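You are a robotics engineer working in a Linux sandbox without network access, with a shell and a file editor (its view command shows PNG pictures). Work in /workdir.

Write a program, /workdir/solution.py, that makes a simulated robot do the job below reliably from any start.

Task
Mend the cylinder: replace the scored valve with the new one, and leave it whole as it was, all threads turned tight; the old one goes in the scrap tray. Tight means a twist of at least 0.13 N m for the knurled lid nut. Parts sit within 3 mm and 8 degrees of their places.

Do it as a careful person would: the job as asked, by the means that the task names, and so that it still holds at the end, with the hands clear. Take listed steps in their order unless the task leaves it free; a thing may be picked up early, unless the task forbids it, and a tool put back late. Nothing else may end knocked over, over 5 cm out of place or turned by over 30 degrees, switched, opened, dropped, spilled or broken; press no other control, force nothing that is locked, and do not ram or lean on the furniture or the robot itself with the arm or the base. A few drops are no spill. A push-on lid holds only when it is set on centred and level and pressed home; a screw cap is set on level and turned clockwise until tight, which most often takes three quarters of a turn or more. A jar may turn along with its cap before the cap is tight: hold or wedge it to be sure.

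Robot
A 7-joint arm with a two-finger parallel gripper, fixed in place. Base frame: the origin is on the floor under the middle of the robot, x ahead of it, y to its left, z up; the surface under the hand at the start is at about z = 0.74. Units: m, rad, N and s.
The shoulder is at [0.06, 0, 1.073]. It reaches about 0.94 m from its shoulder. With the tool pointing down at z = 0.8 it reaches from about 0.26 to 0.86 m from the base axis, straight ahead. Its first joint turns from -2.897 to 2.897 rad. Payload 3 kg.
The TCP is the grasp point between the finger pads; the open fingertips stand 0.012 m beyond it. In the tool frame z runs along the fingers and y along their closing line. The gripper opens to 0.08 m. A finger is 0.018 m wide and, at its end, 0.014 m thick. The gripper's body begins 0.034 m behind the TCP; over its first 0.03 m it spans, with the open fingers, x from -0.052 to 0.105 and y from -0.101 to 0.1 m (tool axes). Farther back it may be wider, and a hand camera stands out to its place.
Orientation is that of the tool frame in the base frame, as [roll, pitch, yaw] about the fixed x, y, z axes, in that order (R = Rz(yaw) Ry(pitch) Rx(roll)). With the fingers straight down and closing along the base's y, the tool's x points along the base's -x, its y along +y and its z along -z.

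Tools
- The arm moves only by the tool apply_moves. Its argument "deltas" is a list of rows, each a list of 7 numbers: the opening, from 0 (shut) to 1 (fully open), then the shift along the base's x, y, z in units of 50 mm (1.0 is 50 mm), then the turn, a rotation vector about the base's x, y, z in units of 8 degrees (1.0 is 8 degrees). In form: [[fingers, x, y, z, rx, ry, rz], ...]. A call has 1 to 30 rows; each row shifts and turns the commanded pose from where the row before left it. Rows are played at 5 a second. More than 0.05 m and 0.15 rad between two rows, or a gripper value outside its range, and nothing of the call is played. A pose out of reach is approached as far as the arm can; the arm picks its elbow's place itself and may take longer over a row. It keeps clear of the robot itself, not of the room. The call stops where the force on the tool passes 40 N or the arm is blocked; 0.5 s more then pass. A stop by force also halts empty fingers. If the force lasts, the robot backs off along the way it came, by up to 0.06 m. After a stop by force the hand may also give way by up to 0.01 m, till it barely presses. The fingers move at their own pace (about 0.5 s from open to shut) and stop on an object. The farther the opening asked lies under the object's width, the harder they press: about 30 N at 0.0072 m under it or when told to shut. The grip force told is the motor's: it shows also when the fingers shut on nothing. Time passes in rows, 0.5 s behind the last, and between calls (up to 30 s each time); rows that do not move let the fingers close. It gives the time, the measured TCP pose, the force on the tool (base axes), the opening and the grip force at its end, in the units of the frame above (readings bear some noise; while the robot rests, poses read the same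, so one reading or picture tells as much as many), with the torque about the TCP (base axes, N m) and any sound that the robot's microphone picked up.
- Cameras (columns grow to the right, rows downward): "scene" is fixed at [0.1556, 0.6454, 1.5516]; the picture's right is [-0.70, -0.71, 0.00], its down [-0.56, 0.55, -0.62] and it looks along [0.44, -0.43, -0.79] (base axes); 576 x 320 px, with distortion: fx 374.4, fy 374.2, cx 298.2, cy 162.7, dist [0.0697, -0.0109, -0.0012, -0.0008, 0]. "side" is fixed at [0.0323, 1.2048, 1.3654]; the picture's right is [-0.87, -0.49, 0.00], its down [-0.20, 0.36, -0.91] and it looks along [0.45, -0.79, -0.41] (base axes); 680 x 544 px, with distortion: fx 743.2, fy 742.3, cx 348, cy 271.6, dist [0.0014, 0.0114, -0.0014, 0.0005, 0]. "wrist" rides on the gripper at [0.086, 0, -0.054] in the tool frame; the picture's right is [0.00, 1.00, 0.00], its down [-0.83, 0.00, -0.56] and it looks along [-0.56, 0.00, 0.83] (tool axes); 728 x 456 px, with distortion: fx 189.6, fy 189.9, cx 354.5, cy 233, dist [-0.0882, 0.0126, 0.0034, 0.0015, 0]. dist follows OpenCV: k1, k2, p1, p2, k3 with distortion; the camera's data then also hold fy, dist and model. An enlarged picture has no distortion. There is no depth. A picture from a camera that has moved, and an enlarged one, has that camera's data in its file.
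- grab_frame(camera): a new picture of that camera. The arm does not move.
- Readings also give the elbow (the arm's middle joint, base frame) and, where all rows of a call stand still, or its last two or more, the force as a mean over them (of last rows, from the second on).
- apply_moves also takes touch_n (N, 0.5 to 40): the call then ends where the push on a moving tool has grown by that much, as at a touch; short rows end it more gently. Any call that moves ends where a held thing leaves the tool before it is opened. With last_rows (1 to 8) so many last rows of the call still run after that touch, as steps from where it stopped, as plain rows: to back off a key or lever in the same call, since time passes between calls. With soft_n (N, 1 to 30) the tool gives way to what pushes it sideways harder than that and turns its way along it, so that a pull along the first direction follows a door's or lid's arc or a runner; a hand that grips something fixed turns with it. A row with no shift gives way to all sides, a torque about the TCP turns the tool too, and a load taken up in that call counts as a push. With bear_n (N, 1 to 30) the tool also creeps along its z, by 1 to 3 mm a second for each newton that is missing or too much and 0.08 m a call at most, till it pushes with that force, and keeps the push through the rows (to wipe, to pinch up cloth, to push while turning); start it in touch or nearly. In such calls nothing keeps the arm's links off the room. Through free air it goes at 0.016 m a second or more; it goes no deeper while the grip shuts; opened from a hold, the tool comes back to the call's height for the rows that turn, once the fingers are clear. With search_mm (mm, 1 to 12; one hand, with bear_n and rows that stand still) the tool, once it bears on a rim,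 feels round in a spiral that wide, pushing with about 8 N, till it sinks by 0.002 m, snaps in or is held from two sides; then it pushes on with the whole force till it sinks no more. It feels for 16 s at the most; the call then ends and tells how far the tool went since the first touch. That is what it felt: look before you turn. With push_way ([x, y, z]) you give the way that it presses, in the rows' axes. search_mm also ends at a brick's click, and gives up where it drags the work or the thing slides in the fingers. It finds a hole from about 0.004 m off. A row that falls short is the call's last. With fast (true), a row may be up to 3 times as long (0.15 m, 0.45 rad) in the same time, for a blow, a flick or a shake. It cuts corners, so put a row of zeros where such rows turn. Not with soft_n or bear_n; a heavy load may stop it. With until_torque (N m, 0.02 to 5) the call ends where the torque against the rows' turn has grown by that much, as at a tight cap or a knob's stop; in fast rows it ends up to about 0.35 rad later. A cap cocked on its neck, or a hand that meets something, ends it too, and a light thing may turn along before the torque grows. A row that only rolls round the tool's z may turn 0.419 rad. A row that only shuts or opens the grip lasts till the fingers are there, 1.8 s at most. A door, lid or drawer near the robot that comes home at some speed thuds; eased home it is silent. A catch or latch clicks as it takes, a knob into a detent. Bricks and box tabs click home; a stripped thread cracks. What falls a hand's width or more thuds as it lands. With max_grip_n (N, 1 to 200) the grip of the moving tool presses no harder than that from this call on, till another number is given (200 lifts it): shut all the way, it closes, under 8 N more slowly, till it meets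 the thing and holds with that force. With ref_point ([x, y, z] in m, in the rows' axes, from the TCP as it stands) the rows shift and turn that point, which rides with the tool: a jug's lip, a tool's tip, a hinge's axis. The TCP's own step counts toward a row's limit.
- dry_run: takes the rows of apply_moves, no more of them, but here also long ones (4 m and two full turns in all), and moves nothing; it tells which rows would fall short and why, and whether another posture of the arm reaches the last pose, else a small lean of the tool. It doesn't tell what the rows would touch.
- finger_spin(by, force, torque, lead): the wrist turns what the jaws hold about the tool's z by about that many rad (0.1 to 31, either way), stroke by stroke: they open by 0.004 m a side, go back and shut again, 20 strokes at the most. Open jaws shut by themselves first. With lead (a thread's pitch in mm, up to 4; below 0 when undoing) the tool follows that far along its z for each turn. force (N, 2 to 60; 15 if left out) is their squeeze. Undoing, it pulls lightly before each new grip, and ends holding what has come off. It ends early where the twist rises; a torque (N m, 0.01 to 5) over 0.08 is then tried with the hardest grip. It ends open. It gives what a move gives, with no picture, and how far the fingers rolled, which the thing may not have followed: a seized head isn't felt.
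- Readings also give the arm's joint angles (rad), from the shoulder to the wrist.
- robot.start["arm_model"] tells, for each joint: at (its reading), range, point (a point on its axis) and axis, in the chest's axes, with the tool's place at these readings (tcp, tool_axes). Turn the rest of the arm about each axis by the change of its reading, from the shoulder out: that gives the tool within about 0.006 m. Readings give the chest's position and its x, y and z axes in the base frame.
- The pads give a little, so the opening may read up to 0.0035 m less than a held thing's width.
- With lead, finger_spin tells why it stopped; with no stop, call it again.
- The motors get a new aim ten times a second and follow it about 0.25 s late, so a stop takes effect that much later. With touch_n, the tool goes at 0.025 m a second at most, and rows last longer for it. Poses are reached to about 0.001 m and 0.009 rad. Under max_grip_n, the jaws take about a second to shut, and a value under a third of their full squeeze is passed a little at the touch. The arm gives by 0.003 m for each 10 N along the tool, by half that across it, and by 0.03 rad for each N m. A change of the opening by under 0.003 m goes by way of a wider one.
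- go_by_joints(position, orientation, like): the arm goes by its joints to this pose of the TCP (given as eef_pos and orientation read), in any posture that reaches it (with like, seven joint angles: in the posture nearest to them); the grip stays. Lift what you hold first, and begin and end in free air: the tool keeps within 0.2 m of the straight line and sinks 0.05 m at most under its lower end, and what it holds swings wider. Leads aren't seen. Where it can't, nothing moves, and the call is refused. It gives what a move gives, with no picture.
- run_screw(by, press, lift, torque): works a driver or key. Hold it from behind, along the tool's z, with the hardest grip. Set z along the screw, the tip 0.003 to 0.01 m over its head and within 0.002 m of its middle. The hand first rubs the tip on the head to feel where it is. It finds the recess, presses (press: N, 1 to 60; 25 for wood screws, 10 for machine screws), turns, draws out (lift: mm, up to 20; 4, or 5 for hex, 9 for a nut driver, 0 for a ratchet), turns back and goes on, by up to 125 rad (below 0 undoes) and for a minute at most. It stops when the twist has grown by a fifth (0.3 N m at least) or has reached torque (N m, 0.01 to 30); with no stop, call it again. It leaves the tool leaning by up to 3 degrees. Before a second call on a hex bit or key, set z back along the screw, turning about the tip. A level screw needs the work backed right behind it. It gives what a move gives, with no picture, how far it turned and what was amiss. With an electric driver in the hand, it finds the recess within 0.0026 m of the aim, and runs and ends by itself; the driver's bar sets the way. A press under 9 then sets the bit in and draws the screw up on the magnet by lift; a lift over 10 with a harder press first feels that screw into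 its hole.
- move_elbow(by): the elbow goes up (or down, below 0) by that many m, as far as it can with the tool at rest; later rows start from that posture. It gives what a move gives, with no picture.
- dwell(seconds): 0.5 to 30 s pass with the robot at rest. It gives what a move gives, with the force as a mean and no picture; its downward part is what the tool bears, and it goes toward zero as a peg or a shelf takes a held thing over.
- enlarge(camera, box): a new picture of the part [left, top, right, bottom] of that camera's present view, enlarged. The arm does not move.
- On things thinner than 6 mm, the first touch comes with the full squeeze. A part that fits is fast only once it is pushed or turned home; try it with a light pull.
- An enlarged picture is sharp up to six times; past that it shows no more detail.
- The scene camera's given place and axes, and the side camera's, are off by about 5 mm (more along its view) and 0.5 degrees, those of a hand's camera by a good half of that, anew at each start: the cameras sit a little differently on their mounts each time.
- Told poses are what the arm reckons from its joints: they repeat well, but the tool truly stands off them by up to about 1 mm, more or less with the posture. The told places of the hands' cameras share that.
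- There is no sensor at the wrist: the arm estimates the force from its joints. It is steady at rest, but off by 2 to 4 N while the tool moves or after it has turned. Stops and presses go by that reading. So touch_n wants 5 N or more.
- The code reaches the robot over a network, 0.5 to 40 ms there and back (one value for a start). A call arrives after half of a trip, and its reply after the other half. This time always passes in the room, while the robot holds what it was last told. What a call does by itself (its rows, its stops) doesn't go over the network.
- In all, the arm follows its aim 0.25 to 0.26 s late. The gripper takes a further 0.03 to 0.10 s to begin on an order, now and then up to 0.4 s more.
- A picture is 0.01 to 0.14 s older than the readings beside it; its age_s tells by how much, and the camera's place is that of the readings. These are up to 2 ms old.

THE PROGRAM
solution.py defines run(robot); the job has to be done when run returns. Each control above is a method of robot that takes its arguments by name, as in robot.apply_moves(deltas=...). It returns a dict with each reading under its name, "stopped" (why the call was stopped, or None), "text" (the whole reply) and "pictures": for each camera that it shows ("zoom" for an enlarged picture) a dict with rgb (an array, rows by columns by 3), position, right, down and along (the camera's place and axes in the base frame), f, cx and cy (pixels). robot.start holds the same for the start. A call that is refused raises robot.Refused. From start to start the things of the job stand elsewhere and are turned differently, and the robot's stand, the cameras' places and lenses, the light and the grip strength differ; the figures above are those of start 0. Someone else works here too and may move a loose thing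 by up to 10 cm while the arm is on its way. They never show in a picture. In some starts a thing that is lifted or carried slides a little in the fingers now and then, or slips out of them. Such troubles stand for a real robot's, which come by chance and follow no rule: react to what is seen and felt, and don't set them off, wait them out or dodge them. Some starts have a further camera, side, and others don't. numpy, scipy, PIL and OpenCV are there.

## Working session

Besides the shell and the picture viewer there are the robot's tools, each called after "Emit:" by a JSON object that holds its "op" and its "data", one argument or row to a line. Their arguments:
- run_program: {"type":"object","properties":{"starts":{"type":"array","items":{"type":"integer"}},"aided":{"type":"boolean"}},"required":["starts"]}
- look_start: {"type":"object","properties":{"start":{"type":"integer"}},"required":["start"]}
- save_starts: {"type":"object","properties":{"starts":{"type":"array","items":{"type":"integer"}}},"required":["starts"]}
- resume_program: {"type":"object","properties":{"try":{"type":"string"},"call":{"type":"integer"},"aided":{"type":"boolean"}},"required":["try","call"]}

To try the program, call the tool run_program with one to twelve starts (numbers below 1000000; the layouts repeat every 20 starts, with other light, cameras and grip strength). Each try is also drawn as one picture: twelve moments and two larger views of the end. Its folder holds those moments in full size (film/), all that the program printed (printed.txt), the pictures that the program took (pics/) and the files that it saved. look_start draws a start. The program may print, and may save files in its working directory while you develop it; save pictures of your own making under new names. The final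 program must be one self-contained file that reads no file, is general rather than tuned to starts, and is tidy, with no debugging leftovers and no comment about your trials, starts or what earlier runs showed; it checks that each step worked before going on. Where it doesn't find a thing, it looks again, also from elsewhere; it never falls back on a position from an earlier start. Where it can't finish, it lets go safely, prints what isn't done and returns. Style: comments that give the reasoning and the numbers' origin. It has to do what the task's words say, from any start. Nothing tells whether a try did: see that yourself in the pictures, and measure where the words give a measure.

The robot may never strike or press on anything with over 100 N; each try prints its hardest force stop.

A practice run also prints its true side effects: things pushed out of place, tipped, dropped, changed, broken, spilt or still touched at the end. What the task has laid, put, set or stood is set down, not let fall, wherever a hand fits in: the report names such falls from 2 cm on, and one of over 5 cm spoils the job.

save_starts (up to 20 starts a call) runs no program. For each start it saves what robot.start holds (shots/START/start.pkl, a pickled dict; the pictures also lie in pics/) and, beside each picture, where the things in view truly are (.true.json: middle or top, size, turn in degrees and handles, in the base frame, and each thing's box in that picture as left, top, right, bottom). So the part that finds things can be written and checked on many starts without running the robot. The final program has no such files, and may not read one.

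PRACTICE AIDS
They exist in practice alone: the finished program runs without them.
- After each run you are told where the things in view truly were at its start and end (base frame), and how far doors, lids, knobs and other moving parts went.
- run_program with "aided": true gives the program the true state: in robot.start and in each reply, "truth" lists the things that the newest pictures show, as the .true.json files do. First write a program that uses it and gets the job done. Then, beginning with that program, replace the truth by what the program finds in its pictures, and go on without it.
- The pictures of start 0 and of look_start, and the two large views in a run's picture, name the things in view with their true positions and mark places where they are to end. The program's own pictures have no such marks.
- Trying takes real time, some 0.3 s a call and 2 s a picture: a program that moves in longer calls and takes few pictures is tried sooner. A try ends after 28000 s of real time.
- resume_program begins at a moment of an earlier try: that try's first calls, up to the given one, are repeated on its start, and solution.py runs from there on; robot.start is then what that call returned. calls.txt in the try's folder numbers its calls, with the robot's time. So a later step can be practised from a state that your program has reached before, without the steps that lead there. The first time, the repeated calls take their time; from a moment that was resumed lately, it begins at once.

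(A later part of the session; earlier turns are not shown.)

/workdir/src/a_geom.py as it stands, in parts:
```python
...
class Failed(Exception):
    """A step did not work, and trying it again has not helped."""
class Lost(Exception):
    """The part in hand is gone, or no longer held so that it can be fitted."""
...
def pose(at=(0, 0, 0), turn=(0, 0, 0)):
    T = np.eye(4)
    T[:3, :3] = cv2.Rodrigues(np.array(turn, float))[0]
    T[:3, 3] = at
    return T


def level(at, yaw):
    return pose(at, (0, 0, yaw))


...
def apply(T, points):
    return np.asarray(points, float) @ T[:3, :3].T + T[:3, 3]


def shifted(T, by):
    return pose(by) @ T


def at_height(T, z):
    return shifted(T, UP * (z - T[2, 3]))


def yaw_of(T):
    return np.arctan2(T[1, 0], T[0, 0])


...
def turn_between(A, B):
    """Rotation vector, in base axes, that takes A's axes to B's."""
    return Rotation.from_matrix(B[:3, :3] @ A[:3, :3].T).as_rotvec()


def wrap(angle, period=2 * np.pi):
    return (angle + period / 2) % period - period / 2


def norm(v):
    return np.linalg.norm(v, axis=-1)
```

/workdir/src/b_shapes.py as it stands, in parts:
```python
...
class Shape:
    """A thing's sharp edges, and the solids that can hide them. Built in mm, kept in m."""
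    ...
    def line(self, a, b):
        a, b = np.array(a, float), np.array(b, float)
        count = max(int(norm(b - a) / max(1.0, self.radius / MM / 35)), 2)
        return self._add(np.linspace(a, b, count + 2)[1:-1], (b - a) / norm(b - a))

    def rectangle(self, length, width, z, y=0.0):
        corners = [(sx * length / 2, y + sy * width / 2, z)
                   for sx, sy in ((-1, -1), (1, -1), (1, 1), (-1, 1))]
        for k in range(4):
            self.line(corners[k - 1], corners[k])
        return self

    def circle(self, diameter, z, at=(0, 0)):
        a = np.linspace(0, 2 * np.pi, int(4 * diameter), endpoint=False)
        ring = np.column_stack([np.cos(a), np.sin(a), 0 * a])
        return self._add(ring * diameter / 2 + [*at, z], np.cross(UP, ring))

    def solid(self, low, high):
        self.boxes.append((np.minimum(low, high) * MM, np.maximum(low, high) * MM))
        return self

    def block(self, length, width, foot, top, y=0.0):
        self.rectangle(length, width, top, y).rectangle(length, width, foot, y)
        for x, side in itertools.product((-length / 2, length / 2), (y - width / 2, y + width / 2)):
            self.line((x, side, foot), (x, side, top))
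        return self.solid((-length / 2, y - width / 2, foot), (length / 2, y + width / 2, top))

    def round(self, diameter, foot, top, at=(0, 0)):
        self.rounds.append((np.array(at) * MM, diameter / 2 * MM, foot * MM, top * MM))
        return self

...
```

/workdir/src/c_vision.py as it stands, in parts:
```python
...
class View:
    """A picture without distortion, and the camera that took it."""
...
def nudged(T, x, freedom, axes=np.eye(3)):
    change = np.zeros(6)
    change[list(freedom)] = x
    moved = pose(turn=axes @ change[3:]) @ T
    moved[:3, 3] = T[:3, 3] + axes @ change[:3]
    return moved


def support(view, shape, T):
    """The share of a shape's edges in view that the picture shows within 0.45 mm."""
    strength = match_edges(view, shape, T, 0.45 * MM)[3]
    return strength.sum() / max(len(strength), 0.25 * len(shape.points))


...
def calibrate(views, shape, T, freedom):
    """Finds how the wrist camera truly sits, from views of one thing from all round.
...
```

View /workdir/tmp/m.png

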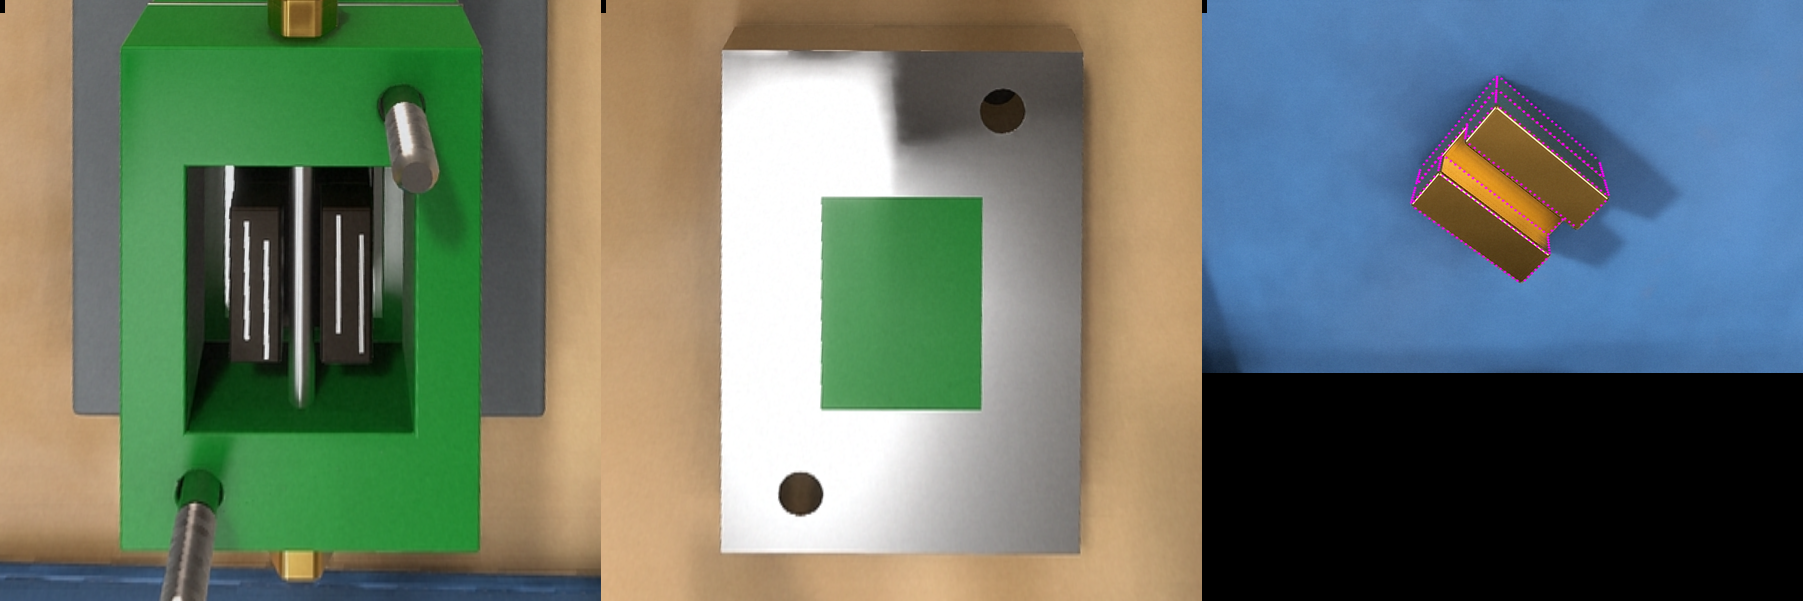

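```bash
cd /workdir; cat > src/b_zparts.py <<'EOF'

# Sizes in mm, measured on the parts. Each part's frame is at its middle with x along the
# cylinder's axis; the cylinder's own frame is at the middle of the face that the valve is on.
STUDS = ((-29, -15), (29, 15))


def nut_shape():
    return (Shape((19, 19, 13), symmetry=0.01).round(18.8, -6.5, 6.5)
            .circle(18.8, 6.5).circle(18.8, -6.5).circle(6.6, 6.5).circle(6.6, -6.5))


def lid_shape():
    shape = Shape((76, 54, 8)).block(76, 54, -4, 4).rectangle(32, 24, 4)
    for stud in STUDS:
        shape.circle(6.8, 4, stud)
    return shape


def chest_shape():
    shape = Shape((76, 54, 18)).block(76, 54, -9, 9).rectangle(40, 34, 9)
    for stud in STUDS:
        shape.circle(7, 9, stud)
    return shape


def valve_shape():
    shape = Shape((24, 22, 15)).block(24, 22, -7.5, -0.5)
    return shape.block(24, 7.8, -0.5, 7.5, -7.1).block(24, 7.8, -0.5, 7.5, 7.1)


def whole_shape():
    shape = Shape((76, 54, 39), face=26 * MM).block(76, 54, 18, 26).rectangle(32, 24, 26)
    shape.solid((-38, -27, 0), (38, 27, 26)).rectangle(76, 54, 0)
    for stud in STUDS:
        shape.round(18.8, 26, 39, stud).circle(6.6, 39, stud)
    return shape


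WHOLE = whole_shape()

EOF
cat > src/d_arm.py <<'EOF'

# ---------------------------------------------------------------- the arm

SHOULDER = np.array([0.06, 0.0, 1.073])
FINGERTIP = 0.012               # beyond the TCP
WIDEST = 0.08
FINGERS_DOWN = pose(turn=(0, np.pi, 0))


def hand_down(at, yaw):
    """Fingers down, the camera looking along yaw, the jaws closing across it."""
    return level(at, yaw) @ FINGERS_DOWN


def heading(T):
    """The yaw of a hand pose as hand_down counts it, read from the closing line."""
    return np.arctan2(-T[0, 1], T[1, 1])


def bearing(point):
    return np.arctan2(point[1] - SHOULDER[1], point[0] - SHOULDER[0])


def wrist_turn(T):
    """About how far joint 7 is from the middle of its range; its ends are at 2.86 rad."""
    return wrap(heading(T) - bearing(T[:3, 3]) - np.pi / 4)


def stretch(T):
    """Distance from shoulder to wrist for a hand pose; the straight arm gives 0.719 m.

    By the arm's model the wrist lies 0.207 m behind the TCP and 0.088 m beside the tool's axis.
    """
    to_flange = T[:3, 3] - 0.207 * T[:3, 2] - SHOULDER
    axial = to_flange @ T[:3, 2]
    return np.hypot(axial, norm(to_flange - axial * T[:3, 2]) - 0.088)


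def hand_shape(width):
    """What hides things from the wrist camera: pads, fingers and body, in the tool's frame."""
    shape, half = Shape(), width / 2 / MM
    for side in (-1, 1):
        shape.solid((-10, side * (half - 0.3), -10), (10, side * (half + 15), 13))
        shape.solid((-11, side * (half + 7), -34), (11, side * (half + 27), -6))
    return shape.solid((-35, -101, -100), (35, 101, -32))


class Arm:
    def __init__(self, robot):
        self.robot = robot
        self.reading = robot.start
        self.aim = self.tool            # the commanded pose, from which rows count
        self.opening = WIDEST
        self.mount_error = np.eye(4)
        self.lens = robot.grab_frame(camera="wrist")["pictures"]["wrist"]
        self.mount = inv(self.tool) @ View(self.lens).told

    @property
    def tool(self):
        turn = Rotation.from_euler("xyz", self.reading["orientation"])
        return pose(self.reading["eef_pos"], turn.as_rotvec())

    @property
    def width(self):
        return self.reading["grip_width"]

    def play(self, poses, **options):
        """Sends the hand through the poses, one a row. False if it ended short of the last."""
        for first in range(0, len(poses), 30):
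            rows = []
            for T in poses[first:first + 30]:
                rows.append([self.opening / WIDEST, *(T - self.aim)[:3, 3] / 0.05,
                             *turn_between(self.aim, T) / np.radians(8)])
                self.aim = T
            self.reading = self.robot.apply_moves(deltas=np.array(rows).tolist(), **options)
            if self.reading["stopped"] or "out of reach" in self.reading["text"]:
                self.aim = self.tool
                if "left the tool" in self.reading["text"]:
                    raise Lost("it slipped out of the fingers")
                return False
        return True

    def path(self, goal, step):
        """A straight line to goal; the hand turns the way round that joint 7 allows."""
        start = self.aim
        swing = wrap(bearing(goal[:3, 3]) - bearing(start[:3, 3]))
        joint = -np.pi / 4 - self.reading["joint angles"][6]
        yaw = swing + wrist_turn(goal) - (joint + wrap(wrist_turn(start) - joint))
        lean = turn_between(start, level((0, 0, 0), -yaw) @ goal)
        shift = (goal - start)[:3, 3]
        count = int(max(norm(shift) / step, (abs(yaw) + norm(lean)) / 0.14)) + 1
        poses = []
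        for s in np.arange(1, count + 1) / count:
            T = level((0, 0, 0), s * yaw) @ pose(turn=s * lean) @ start
            T[:3, 3] = start[:3, 3] + s * shift
            poses.append(T)
        return poses

    def move(self, goal, step=0.04):
        if not self.play(self.path(goal, step)):
            raise Failed("the arm was stopped on its way")

    def feel(self, goal, force=6):
        """Moves slowly to goal; True if something was touched on the way."""
        return not self.play(self.path(goal, 0.002), touch_n=force)

    def settle(self, goal):
        """Joint friction leaves a move up to 1 mm off; feeds the reading back to remove that."""
        for _ in range(5):
            off, turn = (goal - self.tool)[:3, 3], turn_between(self.tool, goal)
            if norm(off[:2]) < 0.3 * MM and abs(off[2]) < 0.5 * MM and norm(turn) < 0.005:
                return
            change = np.r_[np.clip(off, -0.004, 0.004), np.clip(turn, -0.03, 0.03)]
            self.play([nudged(self.aim, 0.8 * change, FREE)])

    def grip(self, opening):
        self.opening = min(opening, WIDEST)
        self.play([self.aim])

    def rest(self):
        self.reading = self.robot.dwell(seconds=0.5)

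    def spin(self, **arguments):
        self.reading = self.robot.finger_spin(**arguments)
        self.aim = self.tool
        self.opening = 0 if self.reading["grasp_force"] > 5 else self.width
        return self.reading

    def look(self, point, radius):
        """An enlarged wrist picture of what lies within radius of a point."""
        self.rest()     # pictures are older than their readings, so the hand must be still
        lens = self.lens
        p = apply(inv(self.tool @ self.mount @ self.mount_error), point)
        xy = p[:2] / max(p[2], 0.02)
        r2 = min(xy @ xy, 4)
        k1, k2 = lens["dist"][:2]
        middle = [lens["cx"], lens["cy"]] + lens["f"] * xy * (1 + k1 * r2 + k2 * r2 ** 2)
        whole = np.array(lens["rgb"].shape[1::-1])
        half = whole / 2 * np.clip(2 * lens["f"] * radius / max(p[2], 0.02) / whole[1], 1 / 6, 1)
        middle = np.clip(middle, half, whole - half)
        box = np.r_[middle - half, middle + half].round().astype(int).tolist()
        picture = self.robot.enlarge(camera="wrist", box=box)["pictures"]["zoom"]
        return View(picture, self.mount_error, [(hand_shape(self.width), self.tool)])

EOF
cat > tmp/footer.py <<'EOF'

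# ======== development logging only
import pickle as _pk, builtins as _b, traceback as _tb, sys as _sys
_LOG=open('log.txt','w')
def log(*a):
    with np.printoptions(precision=2,suppress=True,linewidth=250): _b.print(*a,file=_LOG,flush=True)
def print(*a):
    log('PRINT',*a); _b.print(*a)
def P6(T): return '%s %s'%(np.round(T[:3,3]*1e3,1),np.round(Rotation.from_matrix(T[:3,:3]).as_euler('xyz',degrees=True),1))
np.set_printoptions(suppress=True)
class _Proxy:
    def __init__(s,r): s._r=r; s.start=r.start; s.Refused=r.Refused; s.n=0; s.seen=set(); s.last=r.start; s.truth=r.start.get('truth',[])
    def __getattr__(s,name):
        def f(**kw):
            r=getattr(s._r,name)(**kw); s.n+=1
            st='>'.join(x.name for x in _tb.extract_stack()[:-1] if x.filename.endswith('solution.py') and x.name not in('run','play','<lambda>'))
            if 'eef_pos' in r:
                s.last=r
                skip=('t:','eef_pos','orientation','wrist_force','ft_torque','grip_width','grasp_force','joint','elbow','chest','mean force')
                ex=[l[:110] for l in r['text'].split('\n') if not l.startswith(skip)]
                o={k:v for k,v in kw.items() if k not in('deltas','seconds')}
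                log('#%d'%s.n,st,o or '','t',r['t'],np.array(r['eef_pos'])*1e3,r['orientation'],'F',r['wrist_force'],'Tz',r['ft_torque'][2],'w',r['grip_width'],r['grasp_force'],'q7',r['joint angles'][6],ex or '')
            elif name=='dry_run': log('#%d'%s.n,st,r['text'])
            if r.get('pictures'):
                pic=dict(list(r['pictures'].values())[0]); pic['png']=cv2.imencode('.png',pic.pop('rgb'))[1]
                _pk.dump(dict(tag=st,pic=pic,truth=r.get('truth'),read={k:v for k,v in s.last.items() if k not in('pictures','truth')},E=getattr(getattr(_Proxy,'arm',None),'mount_error',np.eye(4)) if kw.get('camera')=='wrist' else np.eye(4)),open('v%03d.pkl'%s.n,'wb'))
                log('#%d'%s.n,'PIC',st)
            if 'truth' in r:
                s.truth=r['truth']; now=set()
                for t in r['truth']:
                    if 'centre' in t and 'yaw' in t:
                        k=(t['name'],*t['centre'],t['yaw'],t['tilt']); now.add(k)
                        if k not in s.seen: log('      TRUE',*k)
                s.seen=now
            return r
        return f
_run=run
_init=Arm.__init__
def _i(self,robot): _Proxy.arm=self; _init(self,robot)
Arm.__init__=_i
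def run(robot):
    _run(_Proxy(robot))
EOF
cat > tmp/x1.py <<'EOF'
SH={'knurled lid nut':(nut_shape(),2,32),'valve chest lid':(lid_shape(),1.3,70),'green valve chest':(chest_shape(),2.5,70),'scored valve':(valve_shape(),4.5,32),'new valve':(valve_shape(),4.5,32)}
def run(robot):
    a=Arm(robot)
    def true(name,near):
        robot.grab_frame(camera='wrist')
        ts=[t for t in robot.truth if t['name']==name and 'centre' in t]
        t=min(ts,key=lambda t:norm(np.array(t['centre'])-near)); return level(t['centre'],np.radians(t['yaw']))
    lid=[t for t in robot.start['truth'] if t['name']=='valve chest lid'][0]
    V=np.array([t for t in robot.start['truth'] if t['name']=='new valve'][0]['centre'])
    S=np.array([t for t in robot.start['truth'] if t['name']=='scrap tray'][0]['top'])
    b=np.radians(lid['yaw']+90); C=level(np.array(lid['centre'])-UP*.022,b+np.pi/2)
    views=[]
    for off,yaw in (((0,.08,.24),0),((0,0,.083),0),((0,0,.083),np.pi/2),((0,0,.083),np.pi),((0.06,0.02,.15),np.pi*.75),((-.0,.08,.12),np.pi/2)):
        a.move(hand_down(apply(C,off),b+yaw)); views.append(a.look(apply(C,(0,0,.026)),0.05))
    E,C1,s=calibrate(views,WHOLE,C,UPRIGHT); log('CAL',P6(E),P6(C1),s)
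    a.opening=0; T=hand_down(apply(C1,(0,0,.05)),b+np.pi/2); a.move(T); a.feel(shifted(T,-UP*.022),5); log('TOUCH',a.tool[2,3]-.012)
    C1[2,3]=a.tool[2,3]-.012-.026; a.move(shifted(T,UP*.02))
    E,C,s=calibrate(views,WHOLE,C1,ON_BENCH); log('CAL',P6(E),P6(C),[support(v,WHOLE,C).round(2) for v in views]); a.mount_error=E
    H=C[2,3]+.063; table=C[2,3]-.062
    def inhand(name,G):
        sh=SH[name][0]; T=a.tool@G; v=a.look(T[:3,3],sh.radius*1.3+.005); T=a.tool@G
        T,s=fit([v],sh,T,(0,1,2,4) if 'nut' in name else FREE,axes=a.tool[:3,:3]); G2=inv(a.tool)@T
        log('INHAND',name,P6(T),'rel',P6(inv(G)@G2),round(s,2)); return G2
    def over(name,T):
        sh,clear,op=SH[name]; a.opening=op*MM
        G=hand_down(T[:3,3]+UP*(clear*MM+.012-sh.size[2]/2),yaw_of(T)); a.move(at_height(G,H)); return G
    def pick(name,T):
        sh=SH[name][0]; over(name,T); T0=true(name,T[:3,3]); y=yaw_of(T)
        if 'nut' not in name: y=y+wrap(yaw_of(T0)-y,np.pi)
        T=level(T0[:3,3],y)
        if abs(wrist_turn(hand_down(T[:3,3],y)))>2.5: T=level(T0[:3,3],y+np.pi)
        G=over(name,T); a.move(shifted(G,UP*.035))
        v=a.look(T[:3,3],sh.radius*1.3+.005); T,s=fit([v],sh,T,ON_BENCH if 'nut' not in name else (0,1)); log('SEEN',name,P6(T),round(s,2),'true',P6(T0))
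        G=hand_down(np.r_[T[:2,3],G[2,3]],yaw_of(T)); a.move(shifted(G,UP*.016)); a.feel(G); a.settle(G); a.grip(0)
        R=inv(a.tool)@T; a.feel(shifted(a.aim,UP*.04),12); a.move(at_height(a.aim,H)); return inhand(name,R)
    def put(name,R,T,above=.008):
        G=T@inv(R); a.move(at_height(G,H),0.03); R=inhand(name,R); G=T@inv(R)
        a.move(shifted(G,UP*above)); a.settle(shifted(G,UP*above)); R=inhand(name,R); G=T@inv(R); a.settle(shifted(G,UP*above))
        a.feel(shifted(a.aim,-UP*(above+.005))); log('PUT',name,P6(inv(T)@a.tool@R)); return R
    def release(name,T):
        a.grip(SH[name][2]*MM); a.move(shifted(a.aim,UP*.035)); sh=SH[name][0]
        v=a.look(T[:3,3],sh.radius*1.3+.005); T2,s=fit([v],sh,T,UPRIGHT); log('LAID',name,P6(inv(T)@T2),round(s,2)); a.move(at_height(a.aim,H))
    def transfer(name,A,B,above=.008,rel=True):
        for k in range(3):
            try:
                R=pick(name,A); put(name,R,B,above)
                if rel: release(name,B)
                return
            except Lost:
                log('LOST',name); a.rest(); a.rest(); a.opening=.08; a.move(at_height(a.aim,H+.03)); A=level(true(name,a.tool[:3,3])[:3,3],heading(a.tool))
    park=lambda x,y,h: level(np.r_[apply(C,(x,y,0))[:2],table+h/2*MM],yaw_of(C))
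    seat=lambda x,y,z: C@pose(np.array([x,y,z])*MM)
    NP=[park(-.11,.12,13),park(-.11,.19,13)]; LP=park(-.02,.21,8); CP=park(-.02,.125,18); N='knurled lid nut'
    LP=park(.07,.2,8); CP=park(-.03,.18,18)
    for st,p in zip(STUDS,NP):
        T=seat(*st,32.5); G=over(N,T); a.feel(G); a.settle(G)
        for i in range(4):
            r=a.spin(by=-31,force=40 if i==0 else 30,lead=-1.0,**({'torque':0.6} if i==0 else {}))
            if a.opening==0: break
        try:
            a.feel(shifted(a.aim,UP*.012),10); R=inhand(N,inv(G)@T); put(N,R,p); release(N,p)
        except Lost: log('LOST nut'); a.rest(); a.rest(); p[:3,3]=true(N,a.tool[:3,3]-UP*.1)[:3,3]; a.move(at_height(a.aim,H))
    transfer('valve chest lid',seat(0,0,22),LP)
    transfer('green valve chest',seat(0,0,9),CP)
    transfer('scored valve',seat(0,0,7.5),level(S+UP*.0075,yaw_of(C)))
    a.opening=.08
    a.move(hand_down(apply(C,(0,0,.063)),b+np.pi/2)); a.look(C[:3,3],.05); a.look(C[:3,3],.02)
    transfer('new valve',level(V,b+np.pi/2),seat(0,0,7.5),.006)
    transfer('green valve chest',CP,seat(0,0,9),.039)
    transfer('valve chest lid',LP,seat(0,0,22),.021)
    for st,p,tq in zip(STUDS,NP,(0.2,0.3)):
        transfer(N,p,seat(*st,32.5),.013,False)
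        for i in range(4):
            r=a.spin(by=31,force=30,lead=1.0,torque=tq)
            if r['stopped']: break
        r=a.spin(by=1,force=30,lead=1.0,torque=tq)
        a.move(at_height(a.aim,H))
    a.move(hand_down(apply(C,(0,0,.083)),b+np.pi/2)); a.look(C[:3,3]+UP*.026,.05)
EOF
cat src/[a-d]*.py tmp/x1.py tmp/footer.py > solution.py
```

```text
(no output)
```

Emit:
{"op": "run_program", "data": {
  "starts": [0,3,15,17,13,18],
  "aided": true
}}

```text
start 0: the program ran to its end; ended at 648 s after 385 calls; force stops 0; side effects: none; picture: runs/009_start0/film.png
truly, at the start (base frame, m): new valve middle [0.591, 0.543, 0.751], turned -131.0 degrees; green valve chest middle [0.605, 0.345, 0.811], turned -90.0 degrees; valve chest lid middle [0.605, 0.345, 0.824], turned -90.0 degrees; knurled lid nut middle [0.62, 0.316, 0.834], turned -90.0 degrees; knurled lid nut middle [0.59, 0.374, 0.834], turned -90.0 degrees; scrap tray top [0.582, 0.105, 0.744], turned -99.0 degrees; scrap tray middle [0.582, 0.105, 0.746], turned -99.0 degrees
truly, at the end (base frame, m): new valve middle [0.604, 0.34, 0.812], turned -90.0 degrees; green valve chest middle [0.604, 0.344, 0.811], turned -90.0 degrees; valve chest lid middle [0.604, 0.344, 0.824], turned -90.0 degrees; knurled lid nut middle [0.43, -0.173, 0.749], turned -105.0 degrees; knurled lid nut middle [0.597, 0.459, 0.746], turned -93.0 degrees; scored valve middle [0.583, 0.105, 0.751], turned -90.0 degrees; scrap tray top [0.582, 0.105, 0.744], turned -99.0 degrees; lagged steam cylinder middle [0.604, 0.345, 0.789], turned -90.0 degrees; scrap tray middle [0.582, 0.105, 0.746], turned -99.0 degrees; shallow blue tray middle [0.619, 0.592, 0.746], turned -89.0 degrees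; valve chest leaflet middle [0.922, 0.235, 0.873], turned -91.0 degrees; yellow duster middle [0.862, 0.674, 0.759], its own corners [[0.954, 0.737, 0.755], [0.947, 0.63, 0.743], [0.754, 0.615, 0.745], [0.903, 0.775, 0.755]], 30% lying open

start 3: the program crashed; ended at 592 s after 336 calls; force stops 1, the hardest at 40 N; side effects: none; picture: runs/009_start3/film.png
truly, at the start (base frame, m): new valve middle [0.543, 0.554, 0.751], turned -23.0 degrees; green valve chest middle [0.605, 0.345, 0.811], turned -90.0 degrees; valve chest lid middle [0.605, 0.345, 0.824], turned -90.0 degrees; knurled lid nut middle [0.62, 0.316, 0.834], turned -90.0 degrees; knurled lid nut middle [0.59, 0.374, 0.834], turned -90.0 degrees; scrap tray top [0.59, 0.158, 0.744], turned -71.0 degrees
truly, at the end (base frame, m): new valve middle [0.605, 0.344, 0.809], turned -90.0 degrees; green valve chest middle [0.606, 0.345, 0.811], turned -90.0 degrees; valve chest lid middle [0.606, 0.345, 0.824], turned -90.0 degrees; knurled lid nut middle [0.573, 0.274, 0.762], turned 16.0 degrees; knurled lid nut middle [0.566, 0.353, 0.762], turned 86.0 degrees; scored valve middle [0.589, 0.157, 0.751], turned -90.0 degrees; scrap tray top [0.59, 0.158, 0.744], turned -71.0 degrees; lagged steam cylinder middle [0.605, 0.345, 0.789], turned -90.0 degrees; scrap tray middle [0.59, 0.158, 0.746], turned -71.0 degrees; shallow blue tray middle [0.634, 0.587, 0.746], turned -79.0 degrees; valve chest leaflet middle [0.903, 0.241, 0.873], turned -92.0 degrees; yellow duster middle [0.862, 0.674, 0.759], its own corners [[0.954, 0.737, 0.755], [0.947, 0.63, 0.743], [0.754, 0.615, 0.745], [0.903, 0.775, 0.755]], 30% lying open
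Traceback (most recent call last):
  File "solution.py", line 689, in run
    _run(_Proxy(robot))
    ~~~~^^^^^^^^^^^^^^^
  File "solution.py", line 641, in run
    transfer(N,p,seat(*st,32.5),.013,False)
    ~~~~~~~~^^^^^^^^^^^^^^^^^^^^^^^^^^^^^^^
  File "solution.py", line 615, in transfer
    R=pick(name,A); put(name,R,B,above)
  File "solution.py", line 601, in pick
    G=over(name,T); a.move(shifted(G,UP*.035))
                    ~~~~~~^^^^^^^^^^^^^^^^^^^^
  File "solution.py", line 526, in move
    raise Failed("the arm was stopped on its way")
<run_path>.Failed: the arm was stopped on its way

start 15: the program ran to its end; ended at 621 s after 365 calls; force stops 1, the hardest at 40 N; side effects: none; picture: runs/009_start15/film.png
truly, at the start (base frame, m): new valve middle [0.605, 0.461, 0.751], turned 58.0 degrees; green valve chest middle [0.655, 0.245, 0.811], turned -90.0 degrees; valve chest lid middle [0.655, 0.245, 0.824], turned -90.0 degrees; knurled lid nut middle [0.67, 0.216, 0.834], turned -90.0 degrees; knurled lid nut middle [0.64, 0.274, 0.834], turned -90.0 degrees; scrap tray top [0.685, 0.06, 0.744], turned -125.0 degrees
truly, at the end (base frame, m): new valve middle [0.656, 0.245, 0.809], turned 90.0 degrees; green valve chest middle [0.656, 0.245, 0.811], turned -90.0 degrees; valve chest lid middle [0.656, 0.245, 0.824], turned -90.0 degrees; knurled lid nut middle [0.633, 0.21, 0.834], turned 41.0 degrees; knurled lid nut middle [0.668, 0.297, 0.765], turned -173.0 degrees; scrap tray top [0.685, 0.06, 0.744], turned -125.0 degrees; lagged steam cylinder middle [0.656, 0.245, 0.789], turned -90.0 degrees; scrap tray middle [0.685, 0.06, 0.746], turned -125.0 degrees; shallow blue tray middle [0.672, 0.478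, 0.746], turned -98.0 degrees; valve chest leaflet middle [0.948, 0.157, 0.873], turned -87.0 degrees; yellow duster middle [0.912, 0.574, 0.759], its own corners [[1.004, 0.637, 0.755], [0.997, 0.53, 0.743], [0.804, 0.515, 0.745], [0.953, 0.675, 0.755]], 30% lying open

start 17: the program ran to its end; ended at 651 s after 382 calls; force stops 0; side effects: none; picture: runs/009_start17/film.png
truly, at the start (base frame, m): new valve middle [0.569, 0.496, 0.751], turned 66.0 degrees; green valve chest middle [0.605, 0.295, 0.811], turned -90.0 degrees; valve chest lid middle [0.605, 0.295, 0.824], turned -90.0 degrees; knurled lid nut middle [0.62, 0.266, 0.834], turned -90.0 degrees; knurled lid nut middle [0.59, 0.324, 0.834], turned -90.0 degrees; scrap tray top [0.616, 0.107, 0.744], turned -80.0 degrees; lagged steam cylinder middle [0.605, 0.295, 0.789], turned -90.0 degrees; shallow blue tray middle [0.629, 0.536, 0.746], turned -101.0 degrees
truly, at the end (base frame, m): new valve middle [0.605, 0.294, 0.809], turned 90.0 degrees; green valve chest middle [0.605, 0.294, 0.811], turned -90.0 degrees; valve chest lid middle [0.605, 0.294, 0.824], turned -90.0 degrees; knurled lid nut middle [0.608, 0.285, 0.837], turned 35.0 degrees; knurled lid nut middle [0.558, 0.347, 0.762], turned -49.0 degrees; scrap tray top [0.616, 0.107, 0.744], turned -80.0 degrees; lagged steam cylinder middle [0.605, 0.294, 0.789], turned -90.0 degrees; scrap tray middle [0.616, 0.107, 0.746], turned -80.0 degrees; shallow blue tray middle [0.629, 0.536, 0.746], turned -101.0 degrees; valve chest leaflet middle [0.922, 0.156, 0.873], turned -88.0 degrees; yellow duster middle [0.862, 0.625, 0.759], its own corners [[0.954, 0.688, 0.755], [0.946, 0.58, 0.743],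 [0.755, 0.565, 0.744], [0.903, 0.725, 0.755]], 30% lying open

start 13: the program ran to its end; ended at 680 s after 386 calls; force stops 2, the hardest at 45 N; side effects: none; picture: runs/009_start13/film.png
truly, at the start (base frame, m): new valve middle [0.619, 0.533, 0.751], turned -115.0 degrees; green valve chest middle [0.605, 0.295, 0.811], turned -90.0 degrees; valve chest lid middle [0.605, 0.295, 0.824], turned -90.0 degrees; knurled lid nut middle [0.62, 0.266, 0.834], turned -90.0 degrees; knurled lid nut middle [0.59, 0.324, 0.834], turned -90.0 degrees; scrap tray top [0.615, 0.086, 0.744], turned -110.0 degrees; lagged steam cylinder middle [0.605, 0.295, 0.789], turned -90.0 degrees; scrap tray middle [0.615, 0.086, 0.746], turned -110.0 degrees
truly, at the end (base frame, m): new valve middle [0.577, 0.564, 0.751], turned -122.0 degrees; green valve chest middle [0.606, 0.294, 0.811], turned -90.0 degrees; valve chest lid middle [0.605, 0.295, 0.824], turned -90.0 degrees; knurled lid nut middle [0.56, 0.264, 0.762], turned 114.0 degrees; knurled lid nut middle [0.556, 0.389, 0.746], turned 110.0 degrees; scored valve middle [0.615, 0.087, 0.751], turned -90.0 degrees; scrap tray top [0.615, 0.086, 0.744], turned -110.0 degrees; lagged steam cylinder middle [0.605, 0.294, 0.789], turned -90.0 degrees; scrap tray middle [0.615, 0.086, 0.746], turned -110.0 degrees; shallow blue tray middle [0.627, 0.536, 0.746], turned -82.0 degrees; valve chest leaflet middle [0.887, 0.212, 0.873], turned -93.0 degrees; yellow duster middle [0.862, 0.625, 0.759], its own corners [[0.954, 0.687, 0.755], [0.946, 0.58, 0.743], [0.754, 0.565, 0.745], [0.903, 0.725, 0.755]], 30% lying open

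start 18: the program ran to its end; ended at 637 s after 372 calls; force stops 0; side effects: none; picture: runs/009_start18/film.png
truly, at the start (base frame, m): new valve middle [0.096, 0.715, 0.751], turned 109.0 degrees; green valve chest middle [0.29, 0.636, 0.811], turned -45.0 degrees; valve chest lid middle [0.29, 0.636, 0.824], turned -45.0 degrees; knurled lid nut middle [0.321, 0.626, 0.834], turned -45.0 degrees; knurled lid nut middle [0.259, 0.646, 0.834], turned -45.0 degrees; scrap tray top [0.468, 0.518, 0.744], turned -37.0 degrees
truly, at the end (base frame, m): new valve middle [0.29, 0.636, 0.809], turned 135.0 degrees; green valve chest middle [0.29, 0.636, 0.811], turned -45.0 degrees; valve chest lid middle [0.29, 0.637, 0.824], turned -45.0 degrees; knurled lid nut middle [0.556, 0.617, 0.746], turned 51.0 degrees; knurled lid nut middle [0.238, 0.661, 0.762], turned -42.0 degrees; scored valve middle [0.47, 0.517, 0.751], turned -45.0 degrees; scrap tray top [0.468, 0.518, 0.744], turned -37.0 degrees; lagged steam cylinder middle [0.29, 0.636, 0.789], turned -45.0 degrees; scrap tray middle [0.468, 0.518, 0.746], turned -37.0 degrees; shallow blue tray middle [0.137, 0.812, 0.746], turned -52.0 degrees; valve chest leaflet middle [0.576, 0.749, 0.873], turned -39.0 degrees; yellow duster middle [0.239, 1.051, 0.759], its own corners [[0.259, 1.161, 0.755], [0.33, 1.08, 0.743], [0.205, 0.933, 0.745], [0.197, 1.151, 0.755]], 30% lying open
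```

```bash
cd /workdir; grep -v "^#\|TRUE" runs/009_start0/log.txt | cut -c1-170; grep -h "spin" runs/009_start0/log.txt | cut -c1-330; grep "LOST\|CAL\|TOUCH" runs/009*/log.txt | cut -c10-
```

```text
CAL [-1.2 -1.1 -0.7] [-0.5 -0.   0.1] [604.3 344.3 798.8] [ 0.  0. 90.] 0.8431464193482673
TOUCH 0.8283
CAL [-1.2  0.8 -3.5] [-0.5 -0.   0.1] [604.3 344.3 802.3] [ 0.   0.  90.1] [np.float64(0.9), np.float64(0.96), np.float64(0.93), np.float64(0.97), np.float64(0.84), np.fl
INHAND knurled lid nut [619.8 317.5 858.2] [  -0.1    1.8 -109.6] rel [-1.8 -0.1  2.8] [ 0.   1.7 -0. ] 0.75
INHAND knurled lid nut [483.1 249.  850.5] [-0.  -7.  90.3] rel [14.7  0.6 -9.4] [-0.  -7.1  0. ] 0.76
INHAND knurled lid nut [484.1 234.5 754.8] [-0.2 -0.4 90.3] rel [ 0.1 -0.  -0.3] [ 0.  -0.2 -0. ] 0.76
PUT knurled lid nut [ 0.2 -0.2 -4.9] [-0.3 -0.1 -0. ]
LAID knurled lid nut [-7.2 -0.1  9.3] [ 0.  0. -0.] 0.12
INHAND knurled lid nut [585.3 360.8 848.3] [  -0.    -5.  -109.2] rel [12.4  0.  -9.1] [ 0.  -5.1 -0. ] 0.7
INHAND knurled lid nut [414.1 232.6 847.3] [ 0.   1.3 90.3] rel [-1.6  0.7  0.2] [-0.   1.2  0. ] 0.73
INHAND knurled lid nut [415.3 234.4 754.3] [ 0.2 -0.  90.2] rel [ 0.1 -0.   0.1] [-0.  -0.4  0. ] 0.75
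PUT knurled lid nut [ 0.5  0.  -5. ] [ 0.   0.1 -0.1]
LAID knurled lid nut [-13.5   0.4  16.3] [ 0.  0. -0.] 0.24
SEEN valve chest lid [603.4 344.1 824. ] [ 0.  0. 90.] 0.87 true [604. 345. 824.] [  0.   0. -90.]
INHAND valve chest lid [602.2 343.7 854.6] [-0.   0.2 90. ] rel [-0.1  0.2  0.2] [-0.   0.2  0. ] 0.95
INHAND valve chest lid [405.1 414.2 854.7] [-0.1  0.1 89.9] rel [ 0.2 -0.3  0.3] [-0.1 -0.  -0. ] 0.98
INHAND valve chest lid [404.1 413.7 751.9] [-0.   0.1 89.9] rel [-0.2  0.2 -0.2] [ 0.2 -0.  -0. ] 0.96
PUT valve chest lid [-0.2 -0.3  0.1] [ 0.1 -0.1  0.3]
LAID valve chest lid [ 0.2 -0.5  0. ] [0.  0.  0.4] 0.96
SEEN green valve chest [603.8 344.3 811. ] [ 0.   0.  89.9] 0.86 true [604. 345. 811.] [  0.   0. -90.]
INHAND green valve chest [602.5 344.6 858.9] [ 0.5  0.4 90. ] rel [ 0.   0.6 -0.1] [ 0.5  0.4 -0. ] 0.87
INHAND green valve chest [424.5 314.3 859. ] [ 0.1 -0.4 89.8] rel [ 0.2 -0.3 -0. ] [ 0.1 -0.2  0. ] 0.9
INHAND green valve chest [424.2 314.4 757. ] [-0.9 -0.4 90.3] rel [-0.1 -0.1 -0.3] [-0.7 -0.4  0. ] 0.91
PUT green valve chest [-0.  -0.4 -0.7] [ 0.  -0.2 -0.2]
LAID green valve chest [ 0.1 -0.1 -0.5] [ 0.   0.  -0.2] 0.96
SEEN scored valve [603.2 345.1 809. ] [ 0.   0.  89.7] 0.9 true [604. 345. 809.] [  0.   0. -90.]
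INHAND scored valve [602.  345.2 855.5] [-1.3  1.4 89.9] rel [0.  0.2 0.1] [-1.5  1.4  0.2] 0.93
INHAND scored valve [581.  105.7 855.5] [-0.1 -0.1 90.1] rel [0.1 0.1 0. ] [ 0.1 -0.2  0. ] 0.93
INHAND scored valve [581.9 104.2 759.6] [-0.2  0.  89.6] rel [-0.4 -0.   0.2] [-0.   0.  -0.1] 0.93
PUT scored valve [ 0.3 -0.4  0. ] [-0.1  0.  -0. ]
LAID scored valve [ 0.8 -0.4 -0.9] [0.  0.  0.1] 0.98
SEEN new valve [590.7 543.1 751. ] [ 0.   0.  49.3] 0.92 true [591. 543. 751.] [   0.    0. -131.]
INHAND new valve [591.1 544.3 852.4] [ 0.9 -0.7 50.1] rel [ 0.7  0.4 -2.7] [ 0.9 -0.7  0.8] 0.62
INHAND new valve [603.2 344.2 852.4] [-0.8  0.7 89.6] rel [ 0.2  0.2 -0.6] [-0.9  0.7 -0.5] 0.63
INHAND new valve [604.  344.6 816.7] [ 0.2  8.8 90.2] rel [ 0.5 -0.1  0.1] [0.1 9.  0.1] 0.69
PUT new valve [-0.8  0.1  6. ] [-0.1  1.9 -0. ]
LAID new valve [-0.7  0.1  1. ] [ 0.   0.  -0.3] 0.8
SEEN green valve chest [424.5 313.7 749. ] [ 0.   0.  89.8] 0.92 true [425. 314. 749.] [  0.   0. -90.]
INHAND green valve chest [424.  314.4 858.3] [-0.2 -0.2 89.9] rel [ 0.6  0.9 -0.5] [-0.2 -0.2  0.1] 0.93
INHAND green valve chest [605.  344.9 858.3] [ 0.2 -0.2 90. ] rel [-0.3 -0.   0. ] [ 0.2 -0.   0.1] 0.88
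INHAND green valve chest [604.1 344.7 850.2] [-0.4  0.2 90. ] rel [ 0.1 -0.2  0. ] [-0.2  0.   0. ] 0.89
PUT green valve chest [0.1 0.2 0.3] [0.  0.4 0.3]
LAID green valve chest [ 0.8  0.3 -0.3] [0.  0.  0.3] 0.73
SEEN valve chest lid [404.6 414.2 744. ] [ 0.   0.  90.4] 0.93 true [405. 415. 744.] [  0.   0. -90.]
INHAND valve chest lid [403.8 413.6 855.8] [-0.1  0.1 90.6] rel [-0.2  1.1  0.2] [-0.1  0.1  0.2] 0.98
INHAND valve chest lid [604.1 344.  855.6] [ 0.2 -0.1 89.7] rel [ 0.1 -0.4 -0.1] [ 0.3  0.  -0. ] 0.95
INHAND valve chest lid [603.9 344.  845.3] [-0.  -0.2 90.2] rel [-0.1  0.1 -0.1] [-0.1 -0.1  0. ] 0.95
PUT valve chest lid [-0.1  0.   1.1] [ 0.  -0.2  0.1]
LAID valve chest lid [-0.1  0.4  0.2] [0.  0.  0.1] 0.82
SEEN knurled lid nut [483.8 222.3 746. ] [ 0.   0.  90.1] 0.8 true [485. 222. 746.] [  0.   0. -91.]
INHAND knurled lid nut [483.  234.2 850.3] [ 0.1 -4.9 90.1] rel [11.6  0.9 -6.5] [ 0. -5.  0.] 0.76
INHAND knurled lid nut [619.5 315.2 849.9] [-0.1  0.  90. ] rel [-0.1 -0.   0. ] [ 0. -0.  0.] 0.79
INHAND knurled lid nut [619.4 315.2 847.1] [-0.1  0.  90. ] rel [ 0.1 -0.1 -0.3] [ 0. -0.  0.] 0.79
PUT knurled lid nut [-0.3 -0.4 -5.1] [-0.1  0.1  0.4]
SEEN knurled lid nut [414.1 223.2 746. ] [ 0.   0.  90.1] 0.82 true [415. 223. 746.] [  0.   0. -89.]
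INHAND knurled lid nut [413.8 224.  858. ] [ 0.   0.4 90. ] rel [0.4 0.2 0.5] [ 0.   0.4 -0. ] 0.65
INHAND knurled lid nut [588.8 367.4 860.6] [ 0.   2.5 90. ] rel [-4.8 -0.1  2.8] [ 0.   2.3 -0. ] 0.75
INHAND knurled lid nut [589.6 374.4 848.1] [ 0.  -0.1 90. ] rel [ 1.2  0.2 -0.4] [-0.  -0.2  0. ] 0.73
PUT knurled lid nut [-0.3  0.2 11.6] [0.3 0.1 0.3]
#25 spin {'by': -31, 'force': 40, 'lead': -1.0, 'torque': 0.6} t 90.9 [619.7 315.3 845. ] [3.135, -0.002, 1.223] F [1.3, -0.4, -0.3] Tz -0.08 w 0.0288 0.0 q7 -3.393 ['fingers rolled: -15.359', 'strokes: 6']
#26 spin {'by': -31, 'force': 30, 'lead': -1.0} t 145.8 [619.9 315.4 850.4] [-3.14, -0.002, 1.229] F [0.5, -1.3, -1.4] Tz 0.05 w 0.0178 29.8 q7 -3.41 ['fingers rolled: -12.566', 'strokes: 5', 'stopped: it has come off its thread and is still held']
#59 spin {'by': -31, 'force': 40, 'lead': -1.0, 'torque': 0.6} t 239.9 [589.7 373.2 844.9] [3.138, -0.011, 1.401] F [1.3, -0.8, 1.9] Tz -0.13 w 0.0287 0.0 q7 -3.463 ['fingers rolled: -15.533', 'strokes: 6']
#60 spin {'by': -31, 'force': 30, 'lead': -1.0} t 294.2 [589.1 372.8 852.3] [3.142, -0.002, 1.236] F [1.3, -0.4, -0.5] Tz -0.07 w 0.0176 30.1 q7 -3.316 ['fingers rolled: -12.392', 'strokes: 5', 'stopped: it has come off its thread and is still held']
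#343 spin {'by': 31, 'force': 30, 'lead': 1.0, 'torque': 0.2} t 579.1 [619.2 315.8 842. ] [-3.131, -0.086, -1.74] F [-0.1, 0.1, 0.4] Tz -0.03 w 0.0055 29.8 q7 -0.742 ['fingers rolled: 3.316', 'strokes: 2', 'stopped: the grip shut on nothing']
#344 spin {'by': 1, 'force': 30, 'lead': 1.0, 'torque': 0.2} t 586.3 [619.4 316.  842.6] [-3.063, -0.033, -2.74] F [-0.4, 1.8, -1.6] Tz -0.2 w 0.0126 0.0 q7 0.206 ['fingers rolled: 0.995', 'strokes: 1']
#380 spin {'by': 31, 'force': 30, 'lead': 1.0, 'torque': 0.3} t 637.8 [589.4 376.1 848.8] [3.141, 0.04, -1.568] F [-1.5, 0.3, 1.8] Tz -0.08 w 0.0052 29.8 q7 -0.845 ['heard: thud', 'fingers rolled: 3.142', 'strokes: 2', 'stopped: the grip shut on nothing']
#381 spin {'by': 1, 'force': 30, 'lead': 1.0, 'torque': 0.3} t 643.8 [591.1 374.1 849.1] [3.105, 0.025, -2.569] F [0.1, 1.5, -0.7] Tz -0.25 w 0.0122 0.1 q7 0.065 ['fingers rolled: 0.995', 'strokes: 1']
start0/log.txt:CAL [-1.2 -1.1 -0.7] [-0.5 -0.   0.1] [604.3 344.3 798.8] [ 0.  0. 90.] 0.8431464193482673
start0/log.txt:TOUCH 0.8283
start0/log.txt:CAL [-1.2  0.8 -3.5] [-0.5 -0.   0.1] [604.3 344.3 802.3] [ 0.   0.  90.1] [np.float64(0.9), np.float64(0.96), np.float64(0.93), np.float64(0.97), np.float64(0.84), np.float64(0.84)]
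start13/log.txt:CAL [-0.6  1.5  0.6] [-0.5  0.1 -0.1] [605.  293.  798.6] [ 0.  0. 90.] 0.8313040855959218
start13/log.txt:TOUCH 0.8273
start13/log.txt:CAL [-0.6  3.1 -1.6] [-0.4  0.1 -0.1] [605.  293.  801.3] [ 0.  0. 90.] [np.float64(0.95), np.float64(0.97), np.float64(0.92), np.float64(0.97), np.float64(0.83), np.float64(0.93)]
start15/log.txt:CAL [2.8 1.2 0.2] [ 0.1 -0.2  0.1] [655.9 245.1 802.7] [ 0.  0. 90.] 0.8141953111086743
start15/log.txt:TOUCH 0.8289
start15/log.txt:CAL [2.8 1.3 0. ] [ 0.1 -0.2  0.1] [655.9 245.1 802.9] [ 0.  0. 90.] [np.float64(0.83), np.float64(0.94), np.float64(0.91), np.float64(0.94), np.float64(0.81), np.float64(0.93)]
start17/log.txt:CAL [1.4 1.5 1.9] [-0.1 -0.1  0.1] [604.7 294.4 798.5] [ 0.  0. 90.] 0.747669008760703
start17/log.txt:TOUCH 0.828
start17/log.txt:CAL [ 1.4  3.4 -1. ] [-0.1 -0.1  0.1] [604.7 294.4 802. ] [ 0.  0. 90.] [np.float64(0.89), np.float64(0.97), np.float64(0.94), np.float64(0.98), np.float64(0.75), np.float64(0.93)]
start18/log.txt:CAL [1.6 0.2 0.8] [0.1 0.1 0. ] [289.3 637.3 798.3] [  0.    0.  134.9] 0.7627944150467779
start18/log.txt:TOUCH 0.8283
start18/log.txt:CAL [ 1.6  2.5 -2.4] [0.1 0.1 0. ] [289.3 637.3 802.3] [  0.    0.  134.9] [np.float64(0.94), np.float64(0.96), np.float64(0.92), np.float64(0.97), np.float64(0.76), np.float64(0.93)]
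start3/log.txt:CAL [0.  2.  1.4] [0.1 0.2 0.4] [605.6 344.3 801.8] [ 0.  0. 90.] 0.6049794985049481
start3/log.txt:TOUCH 0.8283
start3/log.txt:CAL [0.  2.3 1. ] [0.1 0.2 0.4] [605.6 344.3 802.3] [ 0.  0. 90.] [np.float64(0.85), np.float64(0.94), np.float64(0.95), np.float64(0.96), np.float64(0.6), np.float64(0.94)]
start3/log.txt:LOST nut
```

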